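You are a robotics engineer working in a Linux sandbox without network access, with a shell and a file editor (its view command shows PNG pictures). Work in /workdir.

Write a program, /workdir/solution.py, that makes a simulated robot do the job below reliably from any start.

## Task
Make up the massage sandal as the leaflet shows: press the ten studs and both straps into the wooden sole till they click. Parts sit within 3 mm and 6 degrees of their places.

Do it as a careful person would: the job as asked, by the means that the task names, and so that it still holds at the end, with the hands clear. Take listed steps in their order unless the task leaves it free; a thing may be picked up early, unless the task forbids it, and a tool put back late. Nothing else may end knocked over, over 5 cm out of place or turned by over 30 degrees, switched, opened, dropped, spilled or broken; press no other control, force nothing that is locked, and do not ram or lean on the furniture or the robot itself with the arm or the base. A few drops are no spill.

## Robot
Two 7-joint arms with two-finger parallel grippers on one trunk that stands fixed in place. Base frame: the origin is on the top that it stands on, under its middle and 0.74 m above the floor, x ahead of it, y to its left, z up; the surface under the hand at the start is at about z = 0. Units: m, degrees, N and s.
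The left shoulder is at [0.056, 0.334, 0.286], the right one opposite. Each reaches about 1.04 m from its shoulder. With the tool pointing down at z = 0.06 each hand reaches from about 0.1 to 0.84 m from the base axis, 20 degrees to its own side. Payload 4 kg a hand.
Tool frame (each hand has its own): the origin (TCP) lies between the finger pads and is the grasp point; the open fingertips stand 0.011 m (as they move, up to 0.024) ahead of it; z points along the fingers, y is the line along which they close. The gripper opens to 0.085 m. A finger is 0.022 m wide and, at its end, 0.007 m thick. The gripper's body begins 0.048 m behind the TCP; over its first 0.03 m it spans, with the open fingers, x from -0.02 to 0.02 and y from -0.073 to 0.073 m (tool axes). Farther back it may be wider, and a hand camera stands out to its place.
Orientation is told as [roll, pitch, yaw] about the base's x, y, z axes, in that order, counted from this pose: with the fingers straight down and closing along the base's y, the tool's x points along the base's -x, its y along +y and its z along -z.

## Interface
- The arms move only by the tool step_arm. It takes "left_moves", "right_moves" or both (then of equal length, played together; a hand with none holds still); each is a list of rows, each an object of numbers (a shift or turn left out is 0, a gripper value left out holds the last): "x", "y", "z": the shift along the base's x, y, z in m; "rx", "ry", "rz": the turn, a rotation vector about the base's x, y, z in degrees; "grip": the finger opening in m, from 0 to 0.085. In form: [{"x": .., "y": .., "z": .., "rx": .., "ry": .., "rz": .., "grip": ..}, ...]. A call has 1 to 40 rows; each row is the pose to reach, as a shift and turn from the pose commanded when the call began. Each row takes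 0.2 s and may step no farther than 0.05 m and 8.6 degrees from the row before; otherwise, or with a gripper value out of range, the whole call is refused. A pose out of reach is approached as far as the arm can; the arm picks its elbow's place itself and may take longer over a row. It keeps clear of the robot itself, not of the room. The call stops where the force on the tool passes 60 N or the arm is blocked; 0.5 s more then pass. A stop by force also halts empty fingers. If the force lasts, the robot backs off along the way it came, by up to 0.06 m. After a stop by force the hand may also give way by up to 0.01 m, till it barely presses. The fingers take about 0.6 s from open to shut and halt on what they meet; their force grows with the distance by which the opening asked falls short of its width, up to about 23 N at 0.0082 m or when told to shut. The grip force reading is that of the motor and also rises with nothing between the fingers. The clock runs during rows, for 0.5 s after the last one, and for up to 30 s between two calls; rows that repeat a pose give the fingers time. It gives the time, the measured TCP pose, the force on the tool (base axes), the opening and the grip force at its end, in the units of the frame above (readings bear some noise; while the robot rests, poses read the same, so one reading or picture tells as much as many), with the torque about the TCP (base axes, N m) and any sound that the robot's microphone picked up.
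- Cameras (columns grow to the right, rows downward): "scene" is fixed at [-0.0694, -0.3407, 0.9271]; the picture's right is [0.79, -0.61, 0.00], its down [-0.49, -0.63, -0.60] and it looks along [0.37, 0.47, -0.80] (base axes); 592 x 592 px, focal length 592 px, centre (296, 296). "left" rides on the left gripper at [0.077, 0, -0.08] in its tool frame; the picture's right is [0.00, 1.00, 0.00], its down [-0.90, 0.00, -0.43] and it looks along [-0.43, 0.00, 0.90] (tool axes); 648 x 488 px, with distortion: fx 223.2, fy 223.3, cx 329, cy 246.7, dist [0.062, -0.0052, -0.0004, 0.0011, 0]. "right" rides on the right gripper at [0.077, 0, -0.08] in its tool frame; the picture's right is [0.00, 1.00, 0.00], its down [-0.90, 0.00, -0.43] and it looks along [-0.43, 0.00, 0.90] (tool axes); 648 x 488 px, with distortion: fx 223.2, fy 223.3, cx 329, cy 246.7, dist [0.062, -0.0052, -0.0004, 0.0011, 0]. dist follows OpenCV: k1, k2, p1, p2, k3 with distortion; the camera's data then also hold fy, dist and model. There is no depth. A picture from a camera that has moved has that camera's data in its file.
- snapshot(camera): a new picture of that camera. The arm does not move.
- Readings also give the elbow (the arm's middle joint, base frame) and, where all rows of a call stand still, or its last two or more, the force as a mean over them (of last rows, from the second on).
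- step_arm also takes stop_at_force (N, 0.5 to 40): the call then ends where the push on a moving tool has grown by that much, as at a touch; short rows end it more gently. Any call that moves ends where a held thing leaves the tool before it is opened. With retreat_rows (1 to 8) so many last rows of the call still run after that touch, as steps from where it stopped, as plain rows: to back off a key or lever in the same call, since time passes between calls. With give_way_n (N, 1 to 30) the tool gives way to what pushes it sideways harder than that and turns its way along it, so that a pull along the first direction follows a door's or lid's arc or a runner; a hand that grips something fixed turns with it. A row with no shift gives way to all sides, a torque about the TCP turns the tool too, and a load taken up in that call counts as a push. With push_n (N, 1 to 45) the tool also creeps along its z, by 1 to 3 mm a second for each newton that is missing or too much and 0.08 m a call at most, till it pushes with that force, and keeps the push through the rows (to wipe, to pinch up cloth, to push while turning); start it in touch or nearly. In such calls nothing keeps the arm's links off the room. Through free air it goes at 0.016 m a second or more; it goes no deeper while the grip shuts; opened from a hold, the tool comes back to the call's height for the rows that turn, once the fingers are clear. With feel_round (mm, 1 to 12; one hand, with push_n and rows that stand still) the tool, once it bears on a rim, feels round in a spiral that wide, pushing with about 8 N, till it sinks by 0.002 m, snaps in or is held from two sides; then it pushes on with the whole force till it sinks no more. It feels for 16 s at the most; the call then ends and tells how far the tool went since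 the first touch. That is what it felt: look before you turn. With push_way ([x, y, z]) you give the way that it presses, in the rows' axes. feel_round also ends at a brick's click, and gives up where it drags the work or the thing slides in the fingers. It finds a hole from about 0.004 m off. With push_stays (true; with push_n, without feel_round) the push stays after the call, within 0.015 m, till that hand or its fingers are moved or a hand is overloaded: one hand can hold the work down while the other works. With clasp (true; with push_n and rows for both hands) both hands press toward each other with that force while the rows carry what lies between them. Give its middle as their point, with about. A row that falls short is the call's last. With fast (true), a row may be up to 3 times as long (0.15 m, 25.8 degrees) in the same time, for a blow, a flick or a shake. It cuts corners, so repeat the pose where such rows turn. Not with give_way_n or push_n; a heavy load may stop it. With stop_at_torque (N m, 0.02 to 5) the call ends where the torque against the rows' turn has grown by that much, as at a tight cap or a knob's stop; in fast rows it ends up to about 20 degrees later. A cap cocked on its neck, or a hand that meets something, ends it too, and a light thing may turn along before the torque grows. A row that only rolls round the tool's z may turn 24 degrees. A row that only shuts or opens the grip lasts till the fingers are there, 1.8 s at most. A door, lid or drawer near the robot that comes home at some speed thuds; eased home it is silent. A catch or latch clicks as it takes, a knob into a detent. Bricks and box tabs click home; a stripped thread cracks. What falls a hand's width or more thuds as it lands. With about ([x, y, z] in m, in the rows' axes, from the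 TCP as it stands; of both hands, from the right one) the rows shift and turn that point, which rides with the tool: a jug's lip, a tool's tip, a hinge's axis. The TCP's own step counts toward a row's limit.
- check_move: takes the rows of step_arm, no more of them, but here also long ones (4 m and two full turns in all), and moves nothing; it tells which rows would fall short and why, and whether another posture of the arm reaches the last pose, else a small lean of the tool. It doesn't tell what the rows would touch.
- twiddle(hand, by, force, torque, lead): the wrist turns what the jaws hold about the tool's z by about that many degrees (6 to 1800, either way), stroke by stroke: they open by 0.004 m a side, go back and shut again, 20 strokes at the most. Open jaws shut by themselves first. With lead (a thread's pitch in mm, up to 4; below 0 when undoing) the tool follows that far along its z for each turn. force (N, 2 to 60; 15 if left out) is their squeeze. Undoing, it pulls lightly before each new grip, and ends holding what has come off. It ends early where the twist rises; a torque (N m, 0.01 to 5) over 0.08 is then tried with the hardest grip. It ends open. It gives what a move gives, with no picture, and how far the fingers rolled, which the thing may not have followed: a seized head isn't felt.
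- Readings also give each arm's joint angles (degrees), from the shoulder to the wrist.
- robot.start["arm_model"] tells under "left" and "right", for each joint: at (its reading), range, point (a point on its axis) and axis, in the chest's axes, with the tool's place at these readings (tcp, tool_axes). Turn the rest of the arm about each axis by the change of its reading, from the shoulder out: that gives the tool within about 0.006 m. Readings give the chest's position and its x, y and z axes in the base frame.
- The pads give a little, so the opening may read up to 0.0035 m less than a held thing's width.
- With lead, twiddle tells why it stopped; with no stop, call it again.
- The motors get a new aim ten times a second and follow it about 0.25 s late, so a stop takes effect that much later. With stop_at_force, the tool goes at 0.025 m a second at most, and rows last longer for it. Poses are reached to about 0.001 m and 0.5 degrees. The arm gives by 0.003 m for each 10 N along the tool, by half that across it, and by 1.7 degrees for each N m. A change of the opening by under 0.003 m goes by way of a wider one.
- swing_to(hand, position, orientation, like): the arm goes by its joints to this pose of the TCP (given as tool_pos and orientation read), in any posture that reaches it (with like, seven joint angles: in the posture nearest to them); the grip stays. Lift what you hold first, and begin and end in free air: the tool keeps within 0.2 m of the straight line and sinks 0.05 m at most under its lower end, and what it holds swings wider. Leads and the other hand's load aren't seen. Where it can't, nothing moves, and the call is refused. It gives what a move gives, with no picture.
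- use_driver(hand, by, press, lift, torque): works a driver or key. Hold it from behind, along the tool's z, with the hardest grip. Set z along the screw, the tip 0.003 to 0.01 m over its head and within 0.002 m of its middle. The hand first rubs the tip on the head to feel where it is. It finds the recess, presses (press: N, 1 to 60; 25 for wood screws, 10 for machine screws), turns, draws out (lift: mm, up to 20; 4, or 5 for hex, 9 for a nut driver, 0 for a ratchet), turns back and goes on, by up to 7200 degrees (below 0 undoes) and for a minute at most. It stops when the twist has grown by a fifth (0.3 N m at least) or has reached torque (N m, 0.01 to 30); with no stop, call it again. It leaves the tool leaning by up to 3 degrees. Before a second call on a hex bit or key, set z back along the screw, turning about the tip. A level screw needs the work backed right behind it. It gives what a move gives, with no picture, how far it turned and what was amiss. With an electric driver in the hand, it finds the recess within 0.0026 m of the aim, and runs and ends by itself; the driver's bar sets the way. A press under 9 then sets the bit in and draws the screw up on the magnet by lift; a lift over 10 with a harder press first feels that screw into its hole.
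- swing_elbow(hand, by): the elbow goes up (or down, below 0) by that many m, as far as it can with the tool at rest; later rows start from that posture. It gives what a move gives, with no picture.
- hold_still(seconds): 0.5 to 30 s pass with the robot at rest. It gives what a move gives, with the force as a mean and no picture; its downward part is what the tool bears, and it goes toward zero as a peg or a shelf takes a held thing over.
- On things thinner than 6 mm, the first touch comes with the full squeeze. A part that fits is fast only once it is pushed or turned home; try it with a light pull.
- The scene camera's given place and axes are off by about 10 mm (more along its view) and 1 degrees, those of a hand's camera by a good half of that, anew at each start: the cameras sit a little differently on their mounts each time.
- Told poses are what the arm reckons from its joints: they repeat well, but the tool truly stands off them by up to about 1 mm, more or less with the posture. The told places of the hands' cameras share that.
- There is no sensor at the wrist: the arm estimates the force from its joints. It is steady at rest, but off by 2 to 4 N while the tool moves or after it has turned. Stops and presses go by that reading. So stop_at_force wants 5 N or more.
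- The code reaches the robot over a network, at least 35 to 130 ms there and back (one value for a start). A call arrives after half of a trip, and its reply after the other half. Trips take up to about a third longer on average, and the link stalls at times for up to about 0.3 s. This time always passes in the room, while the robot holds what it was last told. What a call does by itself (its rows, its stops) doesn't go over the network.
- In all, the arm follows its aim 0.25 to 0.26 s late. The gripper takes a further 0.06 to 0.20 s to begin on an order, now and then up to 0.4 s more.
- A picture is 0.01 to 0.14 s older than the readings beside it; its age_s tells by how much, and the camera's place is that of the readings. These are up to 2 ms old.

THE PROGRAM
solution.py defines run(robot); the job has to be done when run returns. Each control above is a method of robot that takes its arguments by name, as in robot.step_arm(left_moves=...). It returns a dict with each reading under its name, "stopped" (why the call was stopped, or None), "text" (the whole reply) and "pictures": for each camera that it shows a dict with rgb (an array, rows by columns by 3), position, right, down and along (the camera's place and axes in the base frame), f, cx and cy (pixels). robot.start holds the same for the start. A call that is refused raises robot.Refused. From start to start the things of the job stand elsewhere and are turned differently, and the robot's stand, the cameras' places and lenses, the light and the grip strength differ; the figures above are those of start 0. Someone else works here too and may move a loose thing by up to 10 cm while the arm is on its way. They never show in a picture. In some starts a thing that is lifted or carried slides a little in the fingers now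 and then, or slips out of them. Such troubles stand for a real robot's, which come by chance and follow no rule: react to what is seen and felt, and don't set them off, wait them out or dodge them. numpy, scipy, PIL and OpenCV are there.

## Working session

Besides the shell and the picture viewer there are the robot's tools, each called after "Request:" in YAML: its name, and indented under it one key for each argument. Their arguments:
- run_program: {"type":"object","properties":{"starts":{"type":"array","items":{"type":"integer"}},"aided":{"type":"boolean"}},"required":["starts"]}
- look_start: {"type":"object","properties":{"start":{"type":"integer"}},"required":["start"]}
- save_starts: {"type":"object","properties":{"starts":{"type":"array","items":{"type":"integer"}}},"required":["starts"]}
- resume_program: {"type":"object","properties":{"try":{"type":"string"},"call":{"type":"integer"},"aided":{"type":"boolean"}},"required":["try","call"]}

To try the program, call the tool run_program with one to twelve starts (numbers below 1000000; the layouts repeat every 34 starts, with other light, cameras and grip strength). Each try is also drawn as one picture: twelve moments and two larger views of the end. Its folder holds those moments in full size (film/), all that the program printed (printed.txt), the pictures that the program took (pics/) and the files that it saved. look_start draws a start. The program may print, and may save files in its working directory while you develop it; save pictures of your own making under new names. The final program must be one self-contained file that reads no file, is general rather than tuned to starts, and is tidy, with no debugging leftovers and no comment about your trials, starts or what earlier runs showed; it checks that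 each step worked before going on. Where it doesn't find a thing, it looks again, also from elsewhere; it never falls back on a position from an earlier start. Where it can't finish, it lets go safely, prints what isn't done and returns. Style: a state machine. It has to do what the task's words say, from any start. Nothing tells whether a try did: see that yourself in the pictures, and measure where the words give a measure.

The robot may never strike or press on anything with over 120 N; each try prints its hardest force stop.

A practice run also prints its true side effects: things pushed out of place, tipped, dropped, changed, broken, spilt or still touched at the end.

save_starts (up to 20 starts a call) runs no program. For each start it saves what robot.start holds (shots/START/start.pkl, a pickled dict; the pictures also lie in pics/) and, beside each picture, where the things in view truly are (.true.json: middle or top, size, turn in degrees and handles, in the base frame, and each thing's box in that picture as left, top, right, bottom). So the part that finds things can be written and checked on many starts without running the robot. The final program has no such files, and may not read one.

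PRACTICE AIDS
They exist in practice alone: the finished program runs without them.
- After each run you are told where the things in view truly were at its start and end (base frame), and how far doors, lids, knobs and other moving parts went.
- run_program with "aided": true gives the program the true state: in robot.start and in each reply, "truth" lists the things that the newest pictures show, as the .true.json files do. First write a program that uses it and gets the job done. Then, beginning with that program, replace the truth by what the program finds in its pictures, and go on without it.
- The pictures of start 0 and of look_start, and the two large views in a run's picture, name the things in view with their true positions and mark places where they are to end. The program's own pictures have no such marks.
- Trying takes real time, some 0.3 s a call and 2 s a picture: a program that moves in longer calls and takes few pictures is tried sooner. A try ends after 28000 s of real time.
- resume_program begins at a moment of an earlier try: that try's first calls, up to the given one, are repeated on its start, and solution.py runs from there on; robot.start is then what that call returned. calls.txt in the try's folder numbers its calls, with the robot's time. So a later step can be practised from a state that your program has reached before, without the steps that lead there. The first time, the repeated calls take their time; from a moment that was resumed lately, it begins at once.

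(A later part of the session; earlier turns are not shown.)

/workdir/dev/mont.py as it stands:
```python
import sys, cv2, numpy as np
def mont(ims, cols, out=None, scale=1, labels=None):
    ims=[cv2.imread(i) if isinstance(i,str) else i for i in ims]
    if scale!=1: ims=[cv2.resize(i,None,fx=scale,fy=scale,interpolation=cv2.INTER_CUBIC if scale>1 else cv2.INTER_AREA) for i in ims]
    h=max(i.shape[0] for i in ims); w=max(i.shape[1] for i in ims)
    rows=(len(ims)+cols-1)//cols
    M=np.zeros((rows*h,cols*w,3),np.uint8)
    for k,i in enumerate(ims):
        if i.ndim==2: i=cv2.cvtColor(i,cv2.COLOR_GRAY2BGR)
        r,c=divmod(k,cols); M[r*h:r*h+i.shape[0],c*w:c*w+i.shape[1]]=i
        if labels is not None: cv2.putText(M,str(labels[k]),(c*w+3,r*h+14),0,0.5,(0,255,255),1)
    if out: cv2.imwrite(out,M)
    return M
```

View /workdir/v/sc0.png

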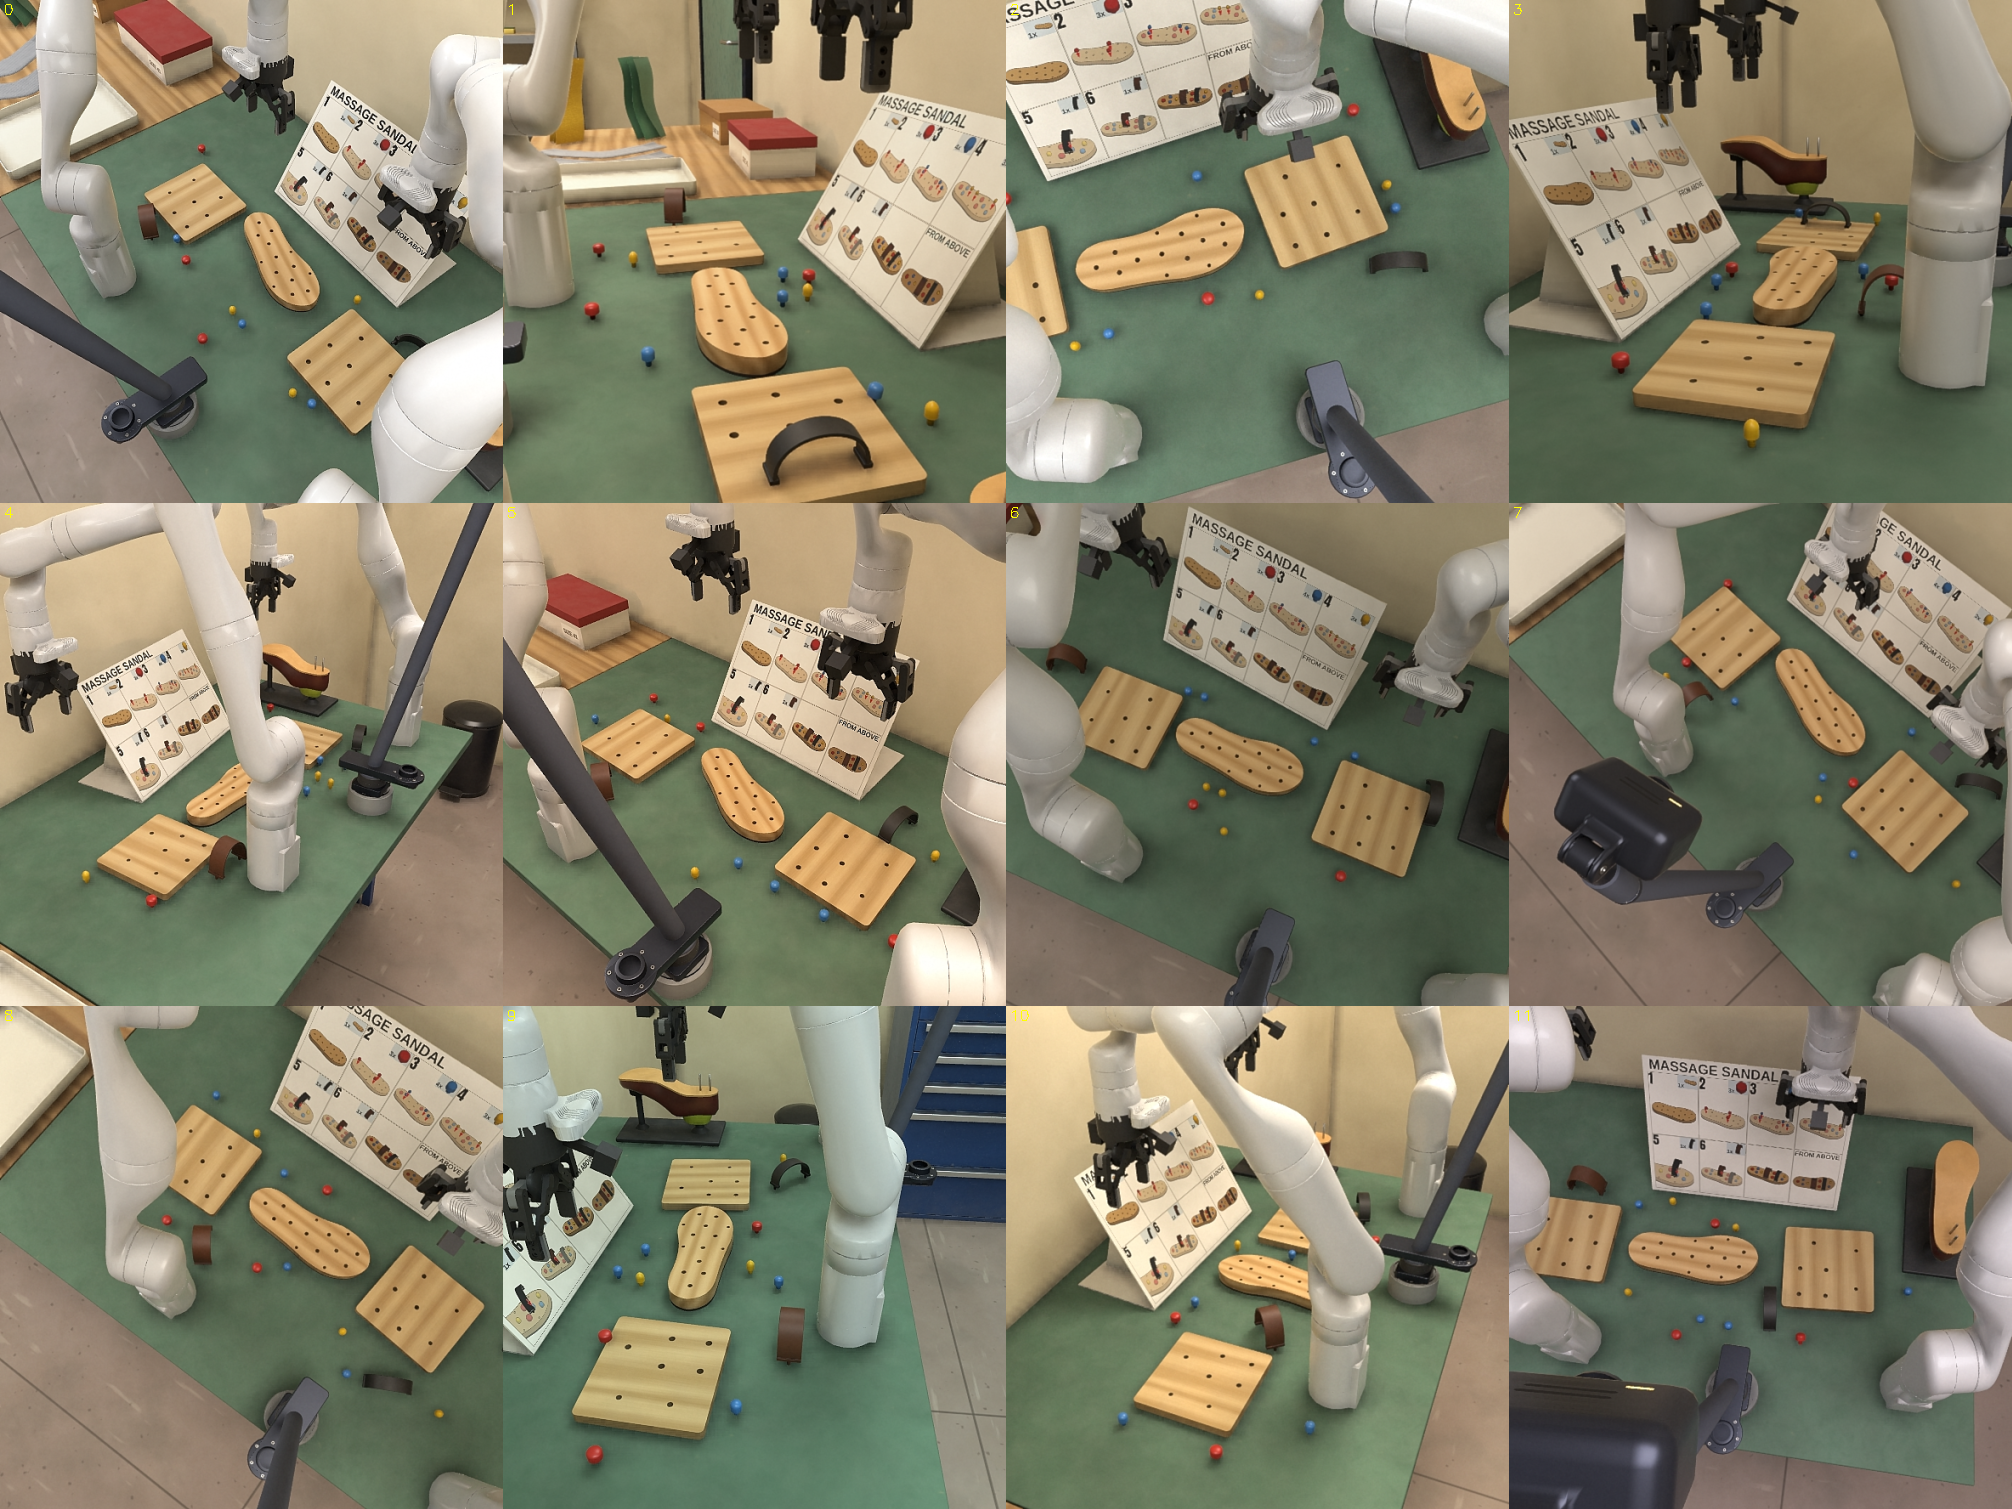

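View /workdir/v/sc1.png

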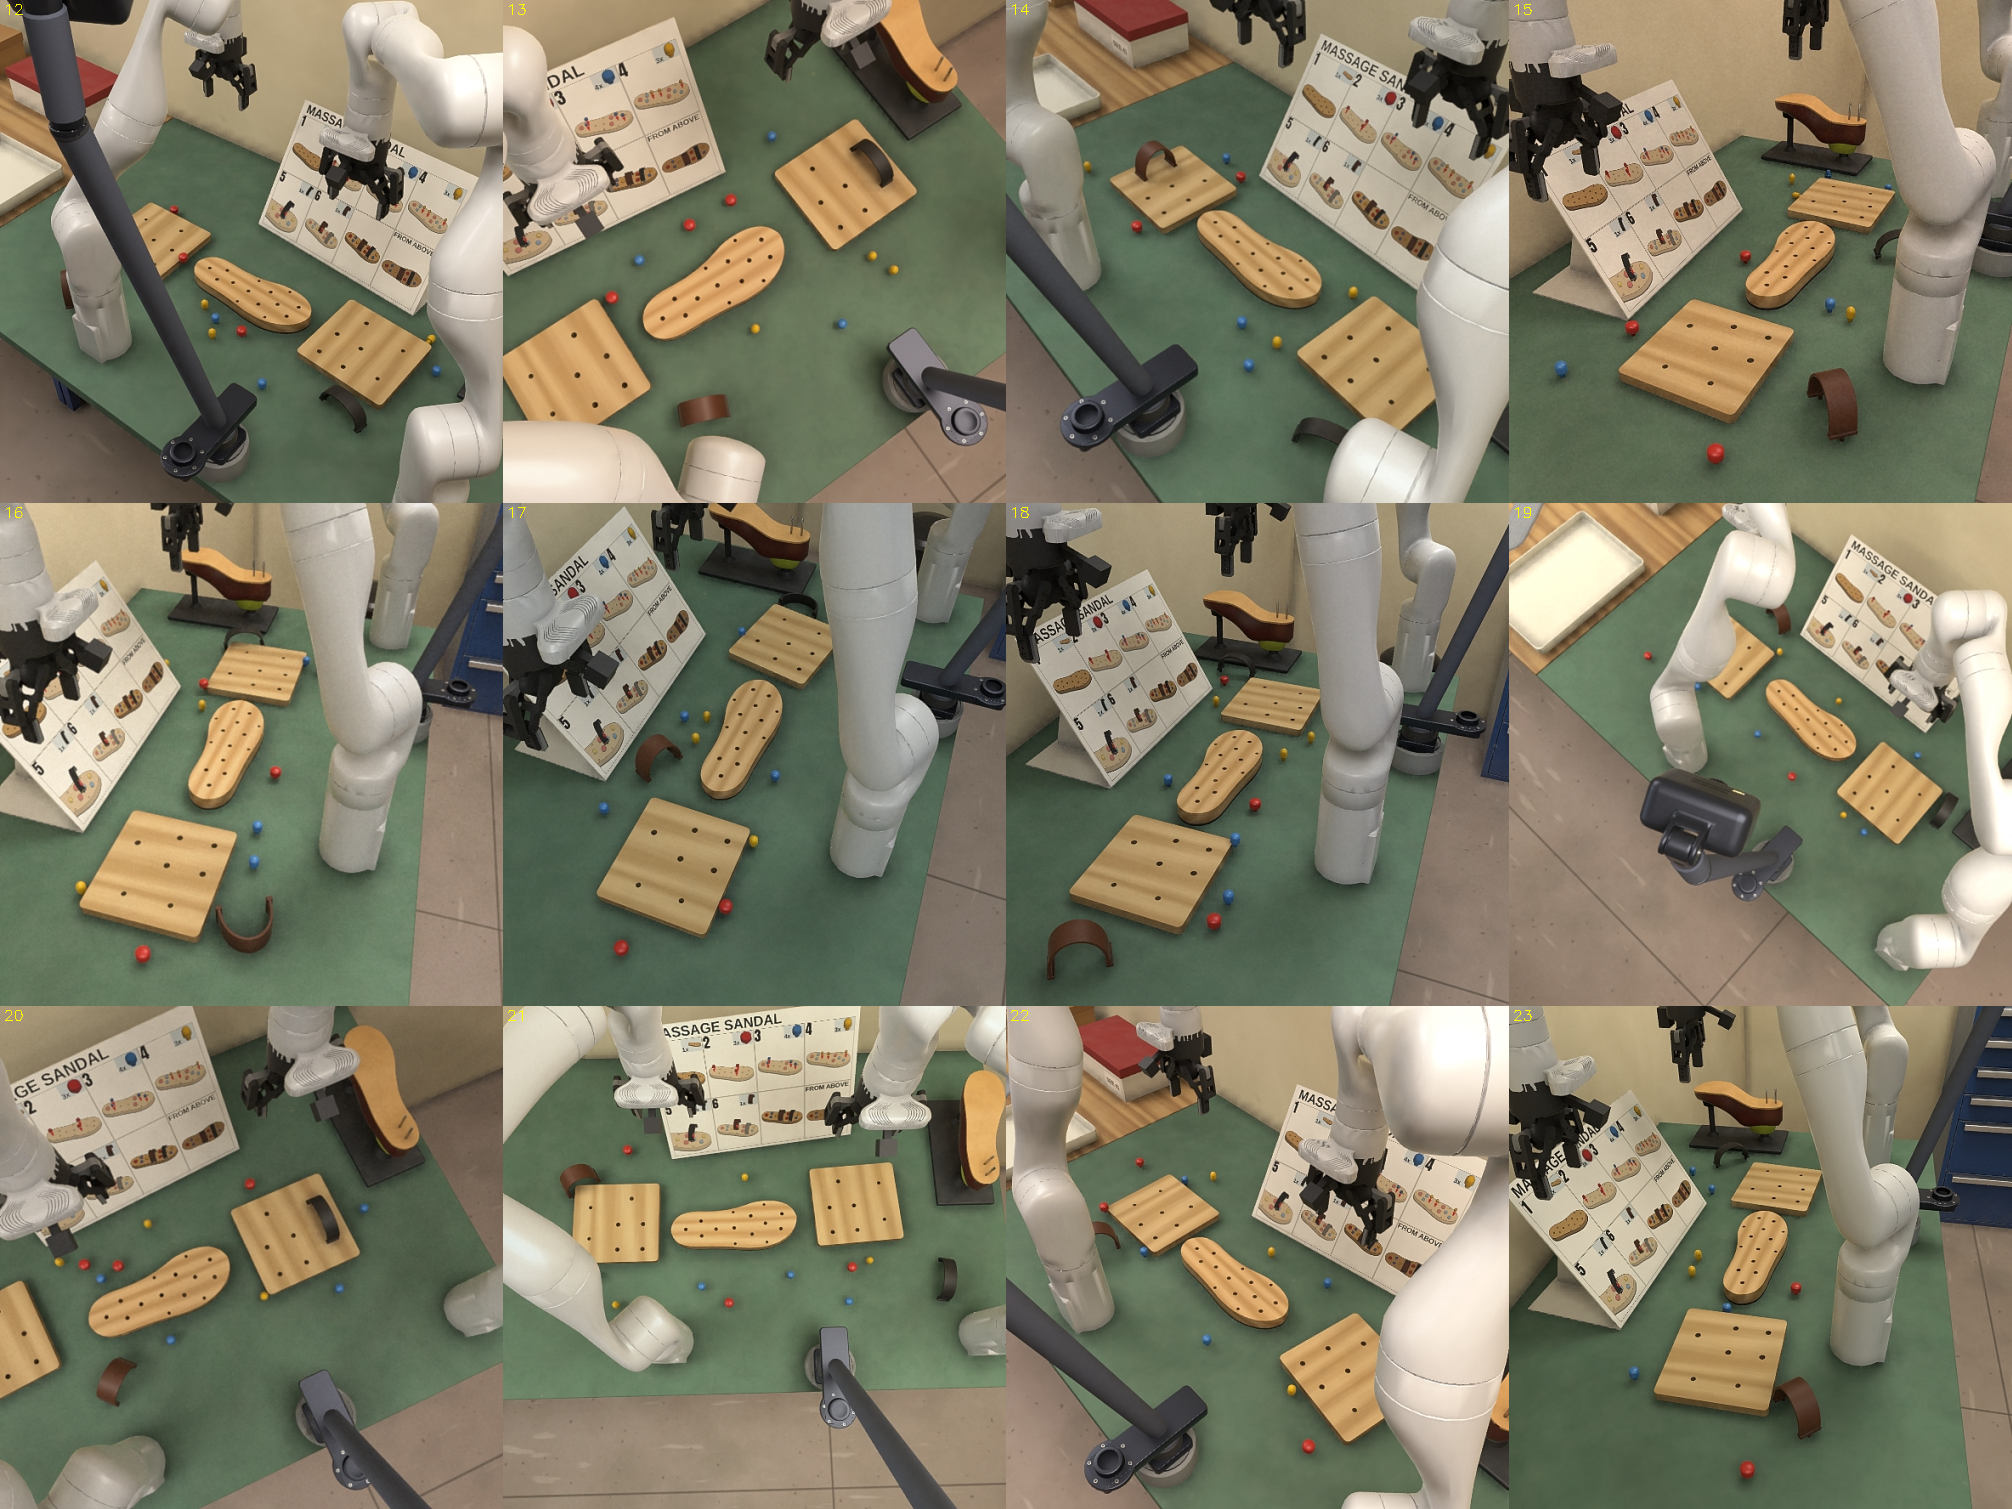

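View /workdir/v/sc2.png

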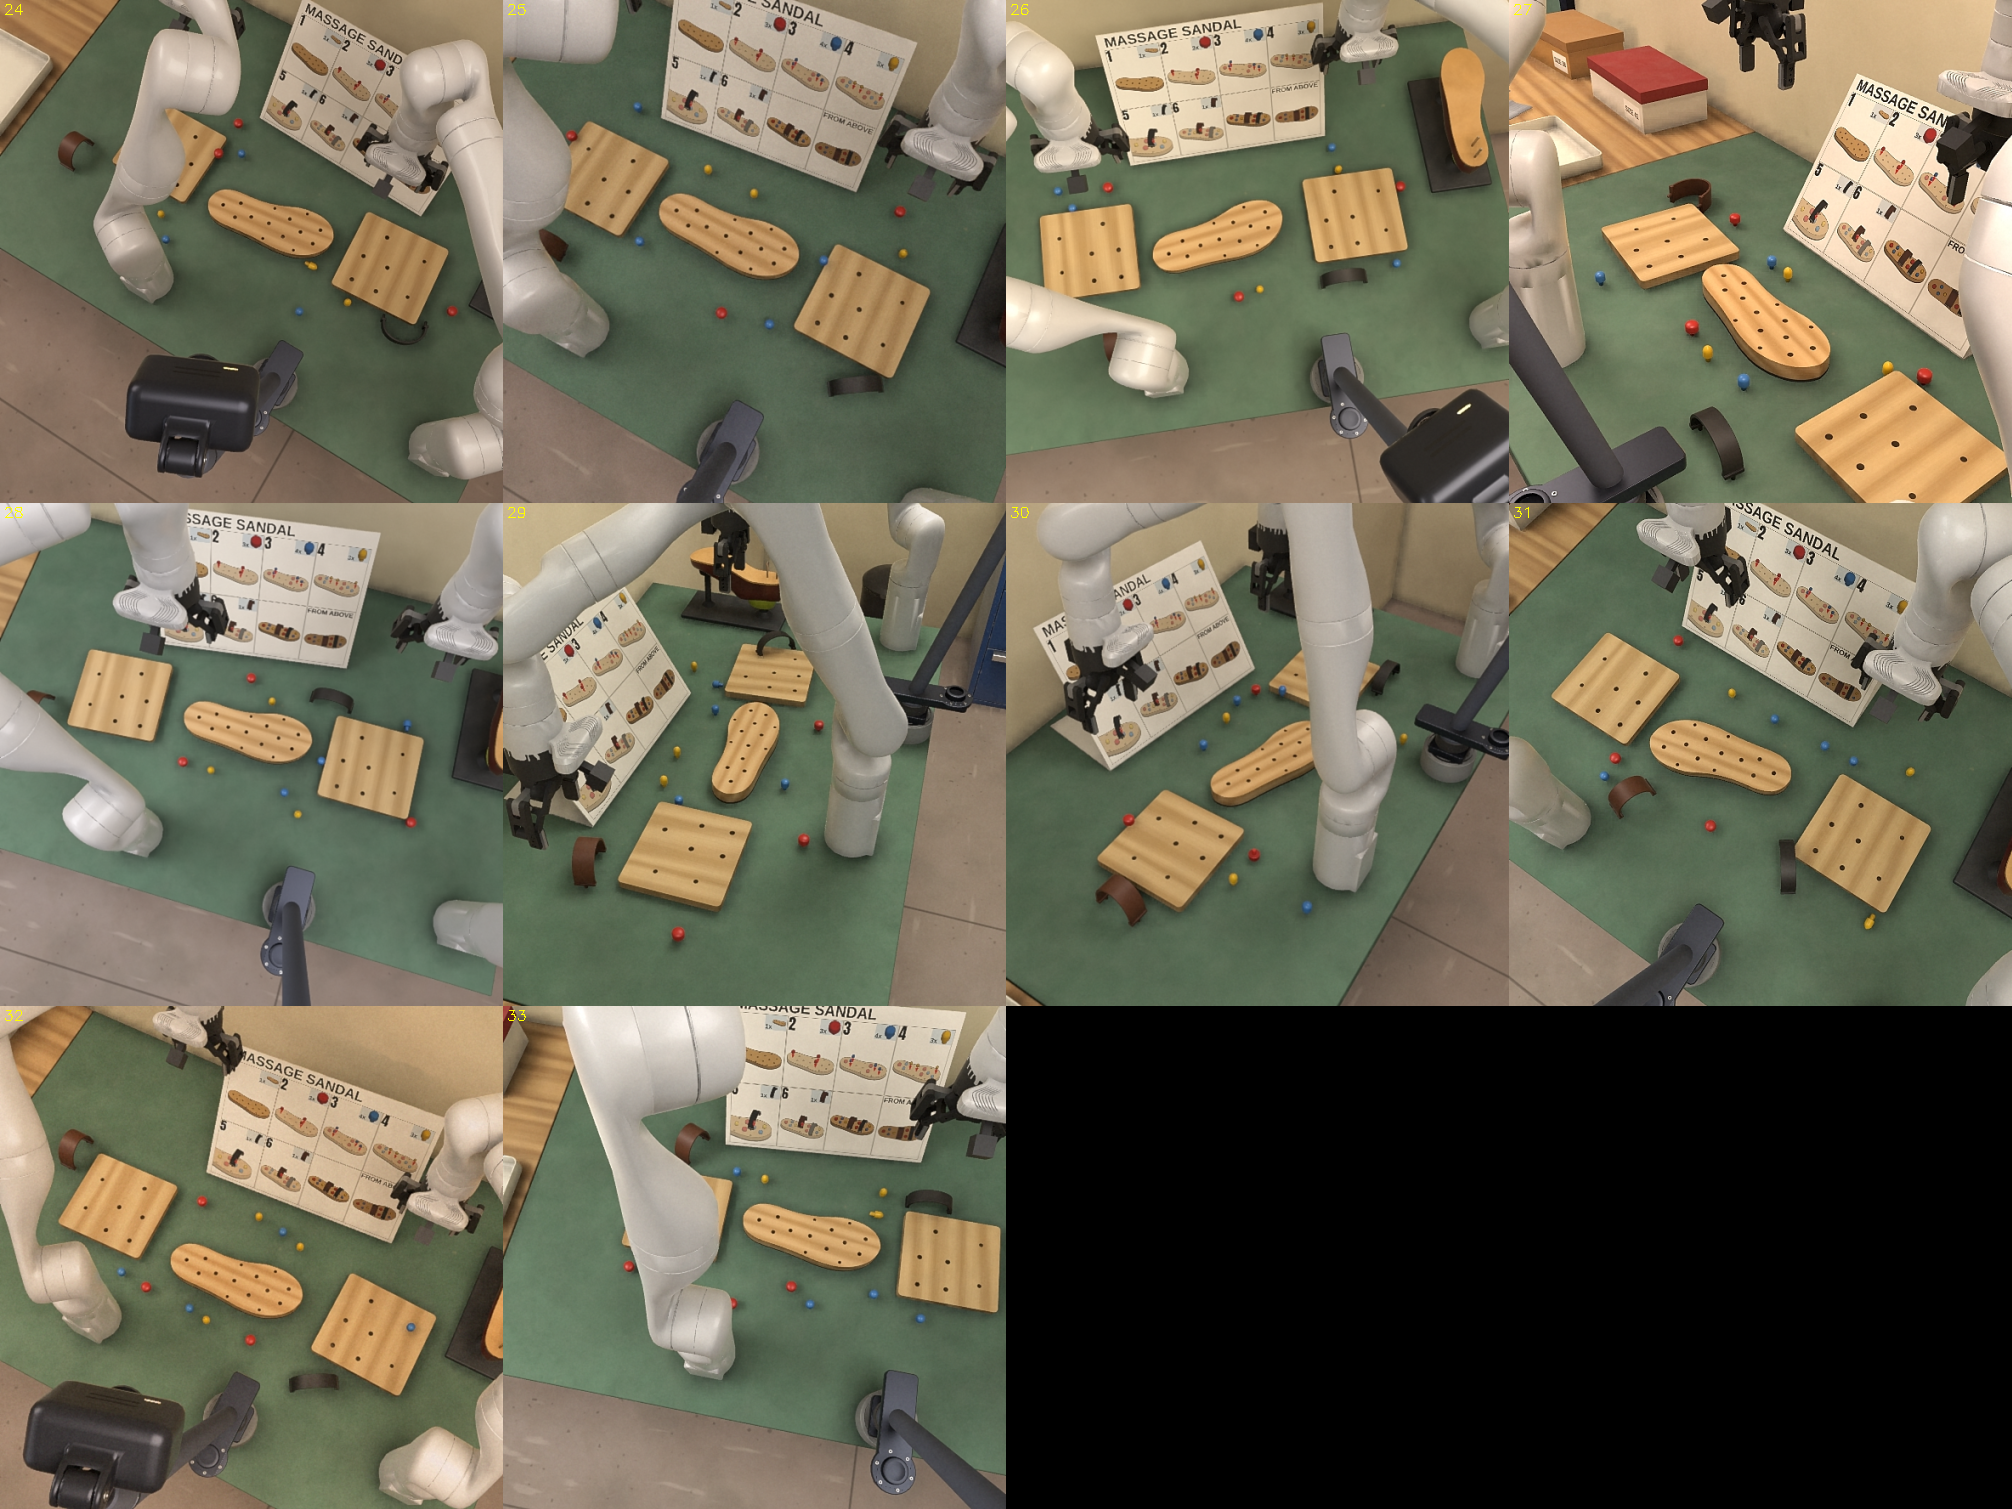

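```bash
cd /workdir; cat > dev/truth.py <<'E'
import json
def things(k):
    out=[]
    for c in ('scene','left','right'):
        for o in json.load(open(f'/workdir/shots/{k}/pics/000_{c}.true.json'))['things']:
            if not any(o['name']==p['name'] and o['centre']==p['centre'] for p in out): out.append(o)
    return out
E
python3 - <<'E'
import sys; sys.path.insert(0,'dev')
from truth import *
import numpy as np, pickle
names=set()
P=[]
for k in range(34):
    t=things(k)
    s=pickle.load(open(f'shots/{k}/start.pkl','rb'))
    line=f'{k}:'
    for o in t:
        names.add(o['name'])
        if 'stud' in o['name'] or 'strap' in o['name']: P.append(o['centre'])
        n=o['name'].split()[0]
        if 'sole' in o['name'] or 'leaflet' in o['name']: line+=f" {o['name'].split()[1][:4]}({o['centre'][0]:.2f},{o['centre'][1]:.2f},{o['yaw']:.0f})"
    line+=f" n={sum('stud' in o['name'] or 'strap' in o['name'] for o in t)}"
    for o in t:
        n=o['name'].split()[0]
        if ('stud' in o['name'] or 'strap' in o['name']) and (o['tilt']!=0 or abs(o['foot_top_z'][0])>0.001): line+=f" | {n}({o['centre'][0]:.2f},{o['centre'][1]:.2f}) t{o['tilt']} z{o['foot_top_z'][0]}"
    print(line)
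print(names); P=np.array(P); print(P.min(0),P.max(0))
E
```

```text
0: sole(0.37,0.14,-105) leaf(0.59,0.10,-91) n=12 | blue(0.31,-0.24) t6 z0.007 | black(0.44,-0.20) t90 z0.0
1: sole(0.31,0.17,-91) leaf(0.61,0.25,-87) n=12 | blue(0.42,-0.06) t11 z0.005 | black(0.32,-0.15) t0 z0.008
2: sole(0.32,0.19,-91) leaf(0.60,0.14,-85) n=11
3: sole(0.27,0.13,-90) leaf(0.52,0.14,-94) n=12 | yellow(0.31,-0.24) t90 z-0.003 | black(0.28,-0.19) t0 z0.008
4: sole(0.28,0.15,-94) leaf(0.55,0.08,-85) n=9
5: sole(0.34,0.17,-115) leaf(0.59,0.18,-91) n=12 | black(0.46,-0.13) t5 z0.0
6: sole(0.34,0.20,-93) leaf(0.59,0.25,-98) n=11
7: sole(0.36,0.20,-102) leaf(0.60,0.22,-88) n=12
8: sole(0.32,0.18,-90) leaf(0.60,0.20,-92) n=12
9: sole(0.32,0.18,-90) leaf(0.60,0.22,-96) n=12 | red(0.42,0.41) t1 z0.008
10: sole(0.25,0.10,-5) leaf(0.54,0.04,-94) n=11
11: sole(0.27,0.13,-90) leaf(0.52,0.05,-89) n=12 | red(0.12,-0.12) t55 z-0.007
12: sole(0.32,0.18,-90) leaf(0.59,0.09,-95) n=11 | red(0.31,0.36) t1 z0.008 | yellow(0.44,-0.17) t90 z-0.001
13: sole(0.32,0.18,-90) leaf(0.61,0.25,-97) n=11 | black(0.35,-0.17) t0 z0.008
14: sole(0.32,0.15,-87) leaf(0.58,0.12,-89) n=11 | brown(0.32,0.46) t0 z0.008
15: sole(0.32,0.18,-90) leaf(0.59,0.23,-87) n=12 | blue(0.41,-0.22) t180 z0.0 | yellow(0.43,-0.09) t90 z-0.003
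16: sole(0.31,0.17,-90) leaf(0.57,0.20,-91) n=11 | red(0.42,-0.01) t8 z0.006 | blue(0.23,-0.15) t7 z0.006 | brown(0.17,0.51) t90 z0.0
17: sole(0.32,0.18,-90) leaf(0.60,0.14,-91) n=11 | blue(0.42,-0.08) t7 z0.006 | black(0.34,-0.22) t90 z0.0
18: sole(0.32,0.20,-91) leaf(0.59,0.08,-92) n=12 | blue(0.23,0.36) t2 z0.008
19: sole(0.33,0.17,-93) leaf(0.60,0.15,-89) n=11
20: sole(0.32,0.18,-90) leaf(0.61,0.14,-86) n=12 | black(0.32,-0.15) t0 z0.008
21: sole(0.31,0.19,-87) leaf(0.60,0.14,-83) n=11
22: sole(0.30,0.20,-90) leaf(0.60,0.12,-81) n=12 | red(0.23,0.55) t4 z0.007
23: sole(0.28,0.13,-93) leaf(0.55,0.15,-96) n=10
24: sole(0.29,0.18,-80) leaf(0.58,0.11,-93) n=11 | yellow(0.26,0.06) t90 z-0.001 | red(0.37,0.36) t1 z0.008 | black(0.23,-0.17) t90 z0.0
25: sole(0.33,0.18,-88) n=12 | red(0.37,0.56) t4 z0.007 | blue(0.37,0.01) t7 z0.006
26: sole(0.31,0.19,-80) leaf(0.60,0.15,-89) n=12
27: sole(0.33,0.20,-95) leaf(0.61,0.18,-91) n=12 | brown(0.45,0.57) t90 z0.0
28: sole(0.32,0.18,-90) leaf(0.60,0.23,-82) n=12 | blue(0.43,-0.15) t90 z-0.003
29: sole(0.30,0.18,-89) leaf(0.59,0.23,-95) n=12 | blue(0.43,-0.02) t90 z-0.003 | black(0.33,-0.18) t8 z0.004
30: sole(0.28,0.19,-109) leaf(0.60,0.15,-99) n=12 | blue(0.37,0.00) t1 z0.008 | red(0.42,0.46) t1 z0.008 | red(0.19,0.39) t180 z0.0
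31: sole(0.31,0.16,103) leaf(0.61,0.19,-91) n=12 | yellow(0.21,-0.23) t90 z-0.001
32: sole(0.25,0.12,-85) leaf(0.55,0.09,-86) n=12 | blue(0.32,-0.23) t0 z0.008
33: sole(0.32,0.18,-96) leaf(0.62,0.19,-85) n=12 | yellow(0.40,0.06) t90 z-0.003
{'black toe strap', 'brown instep strap', 'sandal parts board', 'blue massage stud', 'yellow massage stud', 'wooden sole', 'sandal leaflet', 'upturned shoe', 'red massage stud'}
[ 0.064 -0.327  0.007] [0.529 0.64  0.043]
```

```bash
cd /workdir; cat > dev/xlib.py <<'E'
import numpy as np, cv2, pickle, time
from scipy.spatial.transform import Rotation as Rot
R0=np.diag([-1.,1.,-1.])
def rpy(r,p,y): return Rot.from_euler('xyz',[r,p,y],degrees=True).as_matrix()@R0
class X:
    def __init__(s,robot):
        s.r=robot; s.last=robot.start; s.log=[]
    def pose(s,h): return np.array(s.last[h+'_tool_pos']), rpy(*s.last[h+'_orientation'])
    def rows(s,h,p=None,R=None,grip=None,step=0.03,ang=7,hold=0):
        p0,Rc=s.pose(h)
        d=np.zeros(3) if p is None else np.array(p)-p0
        w=np.zeros(3) if R is None else Rot.from_matrix(R@Rc.T).as_rotvec(degrees=True)
        n=int(max(1,np.ceil(np.linalg.norm(d)/step),np.ceil(np.linalg.norm(w)/ang)))
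        rows=[]
        for i in list(range(1,n+1))+[n]*hold:
            r=dict(zip(['x','y','z','rx','ry','rz'],map(float,np.r_[d,w]*i/n)))
            if grip is not None: r['grip']=grip
            rows.append(r)
        return rows
    def move(s,h,p=None,R=None,grip=None,step=0.03,ang=7,hold=0,say=False,**k):
        t=time.time()
        s.last=s.r.step_arm(**{h+'_moves':s.rows(h,p,R,grip,step,ang,hold)},**k)
        l=s.last
        print(h,'->',None if p is None else np.round(p,4),'t',l['clock'],l[h+'_tool_pos'],l[h+'_orientation'],'F',l[h+'_force'],'gap',l[h+'_finger_gap'],l[h+'_grip_force'],'stop',l['stopped'],'q',l[h+'_joint angles'],'pics',list(l['pictures']),'%.1fs'%(time.time()-t))
        known=('left_','right_','chest','clock')
        ex=[x for x in l['text'].split('\n') if not x.startswith(known)]
        if ex: print('    ',ex)
        if say: print(l['text'], list(l))
        return l
    def snap(s,c,tag=''):
        r=s.r.snapshot(camera=c)
        s.log.append(dict(tag=tag,cam=c,pic=r['pictures'][c],truth=r.get('truth'),read={k:v for k,v in s.last.items() if k not in('pictures','truth')}))
        return r
    def save(s): pickle.dump(s.log,open('log.pkl','wb'))
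E
cat > dev/e1.py <<'E'
def run(robot):
    x=X(robot)
    print(robot.start.get('truth'))
    h='left'
    x.move(h,[0.36,0.22,0.27],rpy(0,-35,0),say=True)
    r=x.snap(h); print(list(r), r['text'])
    for z,xx in ((0.235,0.51),(0.13,0.46)):
        for y in (0.25,0.15,0.05,-0.04)[::1 if z>0.2 else -1]:
            if y==0.25 and z>0.2: x.move('right',[0.35,-0.3,0.3])
            x.move(h,[xx,y,z],rpy(0,-35,0)); x.snap(h)
    x.move(h,[0.38,0.14,0.15],rpy(0,0,0)); x.snap(h)
    x.move(h,[0.38,0.14,0.08],rpy(0,0,-15)); x.snap(h)
    x.move(h,[0.40,0.14,0.08],rpy(0,25,-15)); x.snap(h)
    x.move(h,[0.37,0.14,0.1],rpy(0,0,60)); x.snap(h)
    x.move(h,[0.37,0.14,0.1],rpy(0,0,-70)); x.snap(h)
    x.move(h,[0.24,0.08,0.1],rpy(0,0,0)); x.snap(h)
    x.move(h,[0.25,0.08,0.05],rpy(0,-30,0)); x.snap(h); x.snap('scene')
    x.move(h,[0.25,0.08,0.1],rpy(0,0,0),grip=0,hold=3); x.snap(h)
    print(robot.check_move(left_moves=[dict(x=1.0)]))
    print(robot.check_move(left_moves=[dict(x=0.1),dict(x=0.1,rz=170)]))
    x.save()
E
cat dev/xlib.py dev/e1.py > solution.py
```

```text
(no output)
```

Request:
run_program:
  starts: [0]
  aided: true

```text
start 0: the program ran to its end; ended at 33 s after 38 calls; force stops 0; side effects: none; picture: runs/003_start0/film.png
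truly, at the start (base frame, m): wooden sole middle [0.371, 0.142, 0.014], turned -105.0 degrees; red massage stud middle [0.127, 0.084, 0.012], turned -23.0 degrees; blue massage stud middle [0.21, 0.061, 0.012], turned 50.0 degrees; blue massage stud middle [0.211, -0.151, 0.012], turned 89.0 degrees; yellow massage stud middle [0.213, 0.099, 0.014], turned 4.0 degrees; yellow massage stud middle [0.197, -0.113, 0.014], turned 87.0 degrees; red massage stud middle [0.442, 0.551, 0.012], turned 124.0 degrees; red massage stud middle [0.207, 0.267, 0.012], turned 117.0 degrees; blue massage stud middle [0.313, -0.245, 0.02], turned -169.0 degrees; yellow massage stud middle [0.438, -0.042, 0.014], turned 0.0 degrees; blue massage stud middle [0.224, 0.332, 0.012], turned -5.0 degrees; brown instep strap middle [0.196, 0.408, 0.035], turned 155.0 degrees; black toe strap middle [0.441, -0.202, 0.013], turned 178.0 degrees; sandal leaflet middle [0.595, 0.105, 0.133], turned -91.0 degrees; sandal parts board middle [0.323, -0.145, 0.009], turned -90.0 degrees; sandal parts board middle [0.323, 0.405, 0.009], turned -90.0 degrees
truly, at the end (base frame, m): wooden sole middle [0.371, 0.142, 0.014], turned -105.0 degrees; red massage stud middle [0.127, 0.084, 0.012], turned -23.0 degrees; blue massage stud middle [0.21, 0.061, 0.012], turned 50.0 degrees; blue massage stud middle [0.211, -0.151, 0.012], turned 89.0 degrees; yellow massage stud middle [0.213, 0.099, 0.014], turned 4.0 degrees; yellow massage stud middle [0.197, -0.113, 0.014], turned 87.0 degrees; red massage stud middle [0.207, 0.267, 0.012], turned 117.0 degrees; blue massage stud middle [0.313, -0.245, 0.02], turned -169.0 degrees; yellow massage stud middle [0.438, -0.042, 0.014], turned 0.0 degrees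; blue massage stud middle [0.224, 0.332, 0.012], turned -5.0 degrees; brown instep strap middle [0.196, 0.408, 0.035], turned 155.0 degrees; black toe strap middle [0.441, -0.202, 0.013], turned 178.0 degrees; sandal parts board middle [0.323, -0.145, 0.009], turned -90.0 degrees; upturned shoe middle [0.478, -0.38, 0.08], turned -90.0 degrees; sandal leaflet middle [0.595, 0.105, 0.133], turned -91.0 degrees; sandal parts board middle [0.323, 0.405, 0.009], turned -90.0 degrees
, 'foot_top_z': [0.0, 0.265]}], 'pictures': {}}
{'stopped': None, 'text': 'every row is in reach', 'every row is in reach': '', 'truth': [{'name': 'wooden sole', 'centre': [0.371, 0.142, 0.014], 'size': [0.277, 0.105, 0.028], 'yaw': -105.0, 'tilt': 0, 'foot_top_z': [0.0, 0.028]}, {'name': 'red massage stud', 'centre': [0.127, 0.084, 0.012], 'size': [0.02, 0.02, 0.024], 'yaw': -23.0, 'tilt': 0, 'foot_top_z': [0.0, 0.024]}, {'name': 'blue massage stud', 'centre': [0.21, 0.061, 0.012], 'size': [0.016, 0.016, 0.025], 'yaw': 50.0, 'tilt': 0, 'foot_top_z': [0.0, 0.025]}, {'name': 'blue massage stud', 'centre': [0.211, -0.151, 0.012], 'size': [0.016, 0.016, 0.025], 'yaw': 89.0, 'tilt': 0, 'foot_top_z': [0.0, 0.025]}, {'name': 'yellow massage stud', 'centre': [0.213, 0.099, 0.014], 'size': [0.014, 0.014, 0.028], 'yaw': 4.0, 'tilt': 0, 'foot_top_z': [0.0, 0.028]}, {'name': 'yellow massage stud', 'centre': [0.197, -0.113, 0.014], 'size': [0.014, 0.014, 0.028], 'yaw': 87.0, 'tilt': 0, 'foot_top_z': [0.0, 0.028]}, {'name': 'red massage stud', 'centre': [0.442, 0.551, 0.012], 'size': [0.02, 0.02, 0.024], 'yaw': 124.0, 'tilt': 0, 'foot_top_z': [0.0, 0.024]}, {'name': 'red massage stud', 'centre': [0.207, 0.267, 0.012], 'size': [0.02, 0.02, 0.024], 'yaw': 117.0, 'tilt': 0, 'foot_top_z': [0.0, 0.024]}, {'name':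 'blue massage stud', 'centre': [0.313, -0.245, 0.02], 'size': [0.016, 0.016, 0.025], 'yaw': -169.0, 'tilt': 6, 'foot_top_z': [0.007, 0.033]}, {'name': 'yellow massage stud', 'centre': [0.438, -0.042, 0.014], 'size': [0.014, 0.014, 0.028], 'yaw': 0.0, 'tilt': 0, 'foot_top_z': [0.0, 0.028]}, {'name': 'blue massage stud', 'centre': [0.224, 0.332, 0.012], 'size': [0.016, 0.016, 0.025], 'yaw': -5.0, 'tilt': 0, 'foot_top_z': [0.0, 0.025]}, {'name': 'brown instep strap', 'centre': [0.196, 0.408, 0.035], 'size': [0.036, 0.081, 0.07], 'yaw': 155.0, 'tilt': 0, 'foot_top_z': [0.0, 0.07]}, {'name': 'black toe strap', 'centre': [0.441, -0.202, 0.013], 'size': [0.026, 0.095, 0.055], 'yaw': 178.0, 'tilt': 90, 'foot_top_z': [0.0, 0.026]}, {'name': 'sandal parts board', 'centre': [0.323, -0.145, 0.009], 'size': [0.19, 0.18, 0.018], 'yaw': -90.0, 'tilt': 0, 'foot_top_z': [0.0, 0.018]}, {'name': 'upturned shoe', 'centre': [0.478, -0.38, 0.08], 'size': [0.13, 0.26, 0.159], 'yaw': -90.0, 'tilt': 0, 'foot_top_z': [0.0, 0.159]}, {'name': 'sandal leaflet', 'centre': [0.595, 0.105, 0.133], 'size': [0.42, 0.193, 0.265], 'yaw': -91.0, 'tilt': 0, 'foot_top_z': [0.0, 0.265]}], 'pictures': {}}
```

```bash
cd /workdir; ls runs/003_start0 runs/003_start0/pics | head -70 | tr '\n' ' '; cut -c1-420 runs/003_start0/printed.txt; head -5 runs/003_start0/calls.txt | cut -c1-300; python3 - <<'E'
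import sys; sys.path.insert(0,'dev')
from mont import *
import pickle
L=pickle.load(open('runs/003_start0/log.pkl','rb'))
mont([l['pic']['rgb'][::-1,::-1,::-1] for l in L[:9]],3,'v/a.png')
mont([l['pic']['rgb'][:,:,::-1] for l in L[9:]],3,'v/b.png')
E
```

```text
runs/003_start0: calls.txt film film.png log.pkl pics printed.txt solution.py  runs/003_start0/pics: 000_left.json 000_left.png 000_right.json 000_right.png 000_scene.json 000_scene.png 002_left.json 002_left.png 006_left.json 006_left.png 008_left.json 008_left.png 010_left.json 010_left.png 012_left.json 012_left.png 015_left.json 015_left.png 017_left.json 017_left.png 019_left.json 019_left.png 021_left.json 021_left.png 024_left.json 024_left.png 026_left.json 026_left.png 028_left.json 028_left.png 031_left.json 031_left.png 033_left.json 033_left.png 035_left.json 035_left.png 038_left.json 038_left.png 039_scene.json 039_scene.png 041_left.json 041_left.png [{'name': 'wooden sole', 'centre': [0.371, 0.142, 0.014], 'size': [0.277, 0.105, 0.028], 'yaw': -105.0, 'tilt': 0, 'foot_top_z': [0.0, 0.028]}, {'name': 'red massage stud', 'centre': [0.127, 0.084, 0.012], 'size': [0.02, 0.02, 0.024], 'yaw': -23.0, 'tilt': 0, 'foot_top_z': [0.0, 0.024]}, {'name': 'blue massage stud', 'centre': [0.21, 0.061, 0.012], 'size': [0.016, 0.016, 0.025], 'yaw': 50.0, 'tilt': 0, 'foot_top_z': 
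left -> [0.36 0.22 0.27] t 2.0 [0.3601, 0.2205, 0.2697] [-0.1, -35.1, 0.2] F [1.1, -1.2, -0.9] gap 0.0853 0.1 stop None q [-91.6, 16.5, -139.9, 135.8, 55.0, 45.1, 96.0] pics [] 2.5s
     ["left joints allow a turn about the tool's z of: [120.0, -290.0]"]
clock: 2.0
left_tool_pos: [0.3601, 0.2205, 0.2697]
left_orientation: [-0.1, -35.1, 0.2]
left_force: [1.1, -1.2, -0.9]
left_torque: [0.08, 0.14, -0.03]
left_finger_gap: 0.0853
left_grip_force: 0.1
left_joint angles: [-91.6, 16.5, -139.9, 135.8, 55.0, 45.1, 96.0]
left_elbow: [0.0401, 0.445, 0.6901]
right_tool_pos: [0.4504, -0.0922, 0.277]
right_orientation: [0.0, 0.0, 0.0]
right_force: [-0.4, -0.7, 0.7]
right_torque: [0.17, -0.07, 0.0]
right_finger_gap: 0.0853
right_grip_force: 0.0
right_joint angles: [11.7, 24.7, -29.5, 84.1, 12.3, 74.5, 137.7]
right_elbow: [0.2308, -0.301, 0.6689]
left joints allow a turn about the tool's z of: [120.0, -290.0]
chest position: [-0.0001, -0.0002, 0.2857]
chest axes: [[1.0, 0.0, 0.0], [0.0, 1.0, 0.0], [0.0, 0.0, 1.0]] ['stopped', 'text', 'clock', 'left_tool_pos', 'left_orientation', 'left_force', 'left_torque', 'left_finger_gap', 'left_grip_force', 'left_joint angles', 'left_elbow', 'right_tool_pos', 'right_orientation', 'right_force', 'right_torque', 'right_finger_gap', 'right_grip_force', 'right_joint angles', 'right_elbow', "left joints allow a turn about the tool'
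['stopped', 'text', 'taken', 'truth', 'pictures'] taken
right -> [ 0.35 -0.3   0.3 ] t 4.2 [0.3493, -0.3007, 0.3004] [0.2, -0.2, 0.0] F [-1.4, -0.5, -0.7] gap 0.0853 0.1 stop None q [-17.4, -0.7, -22.3, 108.5, -0.4, 71.9, 175.2] pics [] 2.6s
     ["right joints allow a turn about the tool's z of: [350.0, 0.0]"]
left -> [0.51  0.25  0.235] t 6.6 [0.5106, 0.2497, 0.2348] [0.1, -34.8, -0.3] F [3.1, -1.8, -0.3] gap 0.0853 0.0 stop None q [-133.0, -10.1, -139.7, 124.5, -5.7, 13.3, 176.2] pics [] 3.2s
     ["left joints allow a turn about the tool's z of: [30.0, -360.0]"]
left -> [0.51  0.15  0.235] t 8.2 [0.5096, 0.1498, 0.2351] [0.2, -35.5, 0.2] F [1.7, -1.0, -0.7] gap 0.0853 0.1 stop None q [-112.4, -17.0, -133.5, 118.3, 9.2, 17.7, 145.8] pics [] 2.0s
     ["left joints allow a turn about the tool's z of: [60.0, -360.0]"]
left -> [0.51  0.05  0.235] t 9.5 [0.5093, 0.05, 0.2347] [0.0, -34.9, -0.2] F [0.5, -2.1, -0.4] gap 0.0853 0.2 stop None q [-104.7, -25.3, -134.6, 107.1, 6.0, 25.8, 138.0] pics [] 1.6s
     ["left joints allow a turn about the tool's z of: [70.0, -360.0]"]
left -> [ 0.51  -0.04   0.235] t 10.9 [0.5109, -0.0399, 0.2352] [0.0, -34.9, -0.2] F [2.7, -1.7, -0.5] gap 0.0853 0.2 stop None q [-101.4, -33.4, -136.3, 94.1, 2.9, 34.4, 132.9] pics [] 2.2s
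     ["left joints allow a turn about the tool's z of: [70.0, -360.0]"]
left -> [ 0.46 -0.04  0.13] t 12.3 [0.4599, -0.0397, 0.1306] [-0.1, -35.0, 0.4] F [0.8, 0.4, 0.2] gap 0.0853 0.1 stop None q [-94.8, -41.7, -135.5, 106.6, 0.3, 18.9, 124.9] pics [] 1.7s
     ["left joints allow a turn about the tool's z of: [100.0, -240.0]"]
left -> [0.46 0.05 0.13] t 13.5 [0.4596, 0.0497, 0.13] [-0.2, -34.9, -0.1] F [2.0, -0.8, -1.2] gap 0.0853 0.0 stop None q [-100.4, -34.9, -135.4, 120.7, 4.5, 7.0, 129.6] pics [] 1.4s
     ["left joints allow a turn about the tool's z of: [110.0, -360.0]"]
left -> [0.46 0.15 0.13] t 14.9 [0.4605, 0.1505, 0.1295] [-0.2, -34.9, -0.1] F [1.7, -1.2, 0.7] gap 0.0853 0.1 stop None q [-113.1, -28.3, -136.7, 133.3, 12.8, -5.5, 134.6] pics [] 1.6s
     ["left joints allow a turn about the tool's z of: [110.0, -360.0]"]
left -> [0.46 0.25 0.13] t 16.4 [0.4593, 0.2495, 0.1305] [0.4, -35.2, 0.0] F [1.9, -1.1, 0.7] gap 0.0853 0.0 stop None q [-134.6, -22.9, -141.4, 142.0, 21.6, -16.1, 143.7] pics [] 2.0s
     ["left joints allow a turn about the tool's z of: [90.0, -360.0]"]
left -> [0.38 0.14 0.15] t 18.3 [0.3801, 0.1396, 0.15] [0.0, -0.2, 0.1] F [2.1, 0.2, -1.2] gap 0.0853 0.0 stop None q [-145.2, -20.7, -169.9, 113.9, -4.8, 45.6, 157.8] pics [] 2.6s
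     ["left joints allow a turn about the tool's z of: [20.0, -360.0]"]
left -> [0.38 0.14 0.08] t 19.5 [0.3801, 0.1404, 0.0799] [0.1, 0.2, -15.2] F [1.6, -0.3, -0.2] gap 0.0853 0.1 stop None q [-147.4, -29.0, -172.3, 118.3, -6.7, 33.3, 175.0] pics [] 1.1s
     ["left joints allow a turn about the tool's z of: [0.0, -360.0]"]
left -> [0.4  0.14 0.08] t 21.1 [0.3995, 0.1379, 0.0802] [1.1, 24.8, -14.1] F [2.0, 0.1, -0.6] gap 0.0853 0.1 stop None q [-153.7, -44.8, -175.5, 90.5, -5.9, 69.7, 175.2] pics [] 1.5s
     ["left joints allow a turn about the tool's z of: [0.0, -360.0]"]
left -> [0.37 0.14 0.1 ] t 24.1 [0.3707, 0.142, 0.1002] [-1.1, 0.4, 59.4] F [2.6, -2.0, -1.1] gap 0.0853 0.2 stop None q [-124.0, -29.5, -140.7, 119.3, -29.9, 40.0, 123.5] pics [] 2.6s
     ["left joints allow a turn about the tool's z of: [70.0, -340.0]"]
left -> [0.37 0.14 0.1 ] t 27.2 [0.3692, 0.1392, 0.0997] [1.1, -0.4, -22.0] F [2.1, 0.1, -0.8] gap 0.0853 0.1 stop None q [-147.7, -25.4, -175.2, 119.3, -1.7, 35.1, 175.4] pics [] 3.2s
     ['left hand out of reach, approached as far as the arm can: row 13 (row 13: joint 3, 7 at its end (1 is at the shoulder); short by 0.002 m and 7.0 degrees)', "left joints allow a turn about the tool's z of: [0.0, -360.0]"]
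left -> [0.24 0.08 0.1 ] t 28.8 [0.2398, 0.0796, 0.0997] [-0.2, -0.4, 0.1] F [3.5, -0.6, -1.3] gap 0.0853 0.0 stop None q [-113.5, -21.4, -159.1, 128.7, -14.1, 31.6, 145.0] pics [] 1.6s
     ["left joints allow a turn about the tool's z of: [40.0, -250.0]"]
left -> [0.25 0.08 0.05] t 30.4 [0.2503, 0.0802, 0.0507] [0.0, -29.9, 0.0] F [1.4, -1.6, 0.4] gap 0.0853 0.1 stop None q [-70.6, -41.5, -134.5, 142.0, -10.4, -2.6, 116.0] pics [] 1.8s
     ["left joints allow a turn about the tool's z of: [120.0, -360.0]"]
left -> [0.25 0.08 0.1 ] t 32.7 [0.25, 0.0801, 0.0994] [0.1, 0.2, 0.1] F [2.1, -0.6, 1.0] gap 0.0 18.9 stop None q [-116.2, -22.1, -160.2, 127.3, -13.7, 32.8, 146.1] pics [] 2.3s
     ["left joints allow a turn about the tool's z of: [40.0, -280.0]"]
{'stopped': None, 'text': 'left hand would fall short: row 1 (row 1: joint 4 at its end (1 is at the shoulder); short by 0.509 m and 0.0 degrees; no clear posture reaches the last pose from here)', 'left hand would fall short': 'row 1 (row 1: joint 4 at its end (1 is at the shoulder); short by 0.509 m and 0.0 degrees; no clear posture reaches the last pose from here)', 'truth': [{'name': 'wooden sole', 'centre': [0.3
{'stopped': None, 'text': 'every row is in reach', 'every row is in reach': '', 'truth': [{'name': 'wooden sole', 'centre': [0.371, 0.142, 0.014], 'size': [0.277, 0.105, 0.028], 'yaw': -105.0, 'tilt': 0, 'foot_top_z': [0.0, 0.028]}, {'name': 'red massage stud', 'centre': [0.127, 0.084, 0.012], 'size': [0.02, 0.02, 0.024], 'yaw': -23.0, 'tilt': 0, 'foot_top_z': [0.0, 0.024]}, {'name': 'blue massage stud', 'centre': [0
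1 2.0 s step_arm
2 2.0 s snapshot
3 4.2 s step_arm
4 6.6 s step_arm
5 6.6 s snapshot
```

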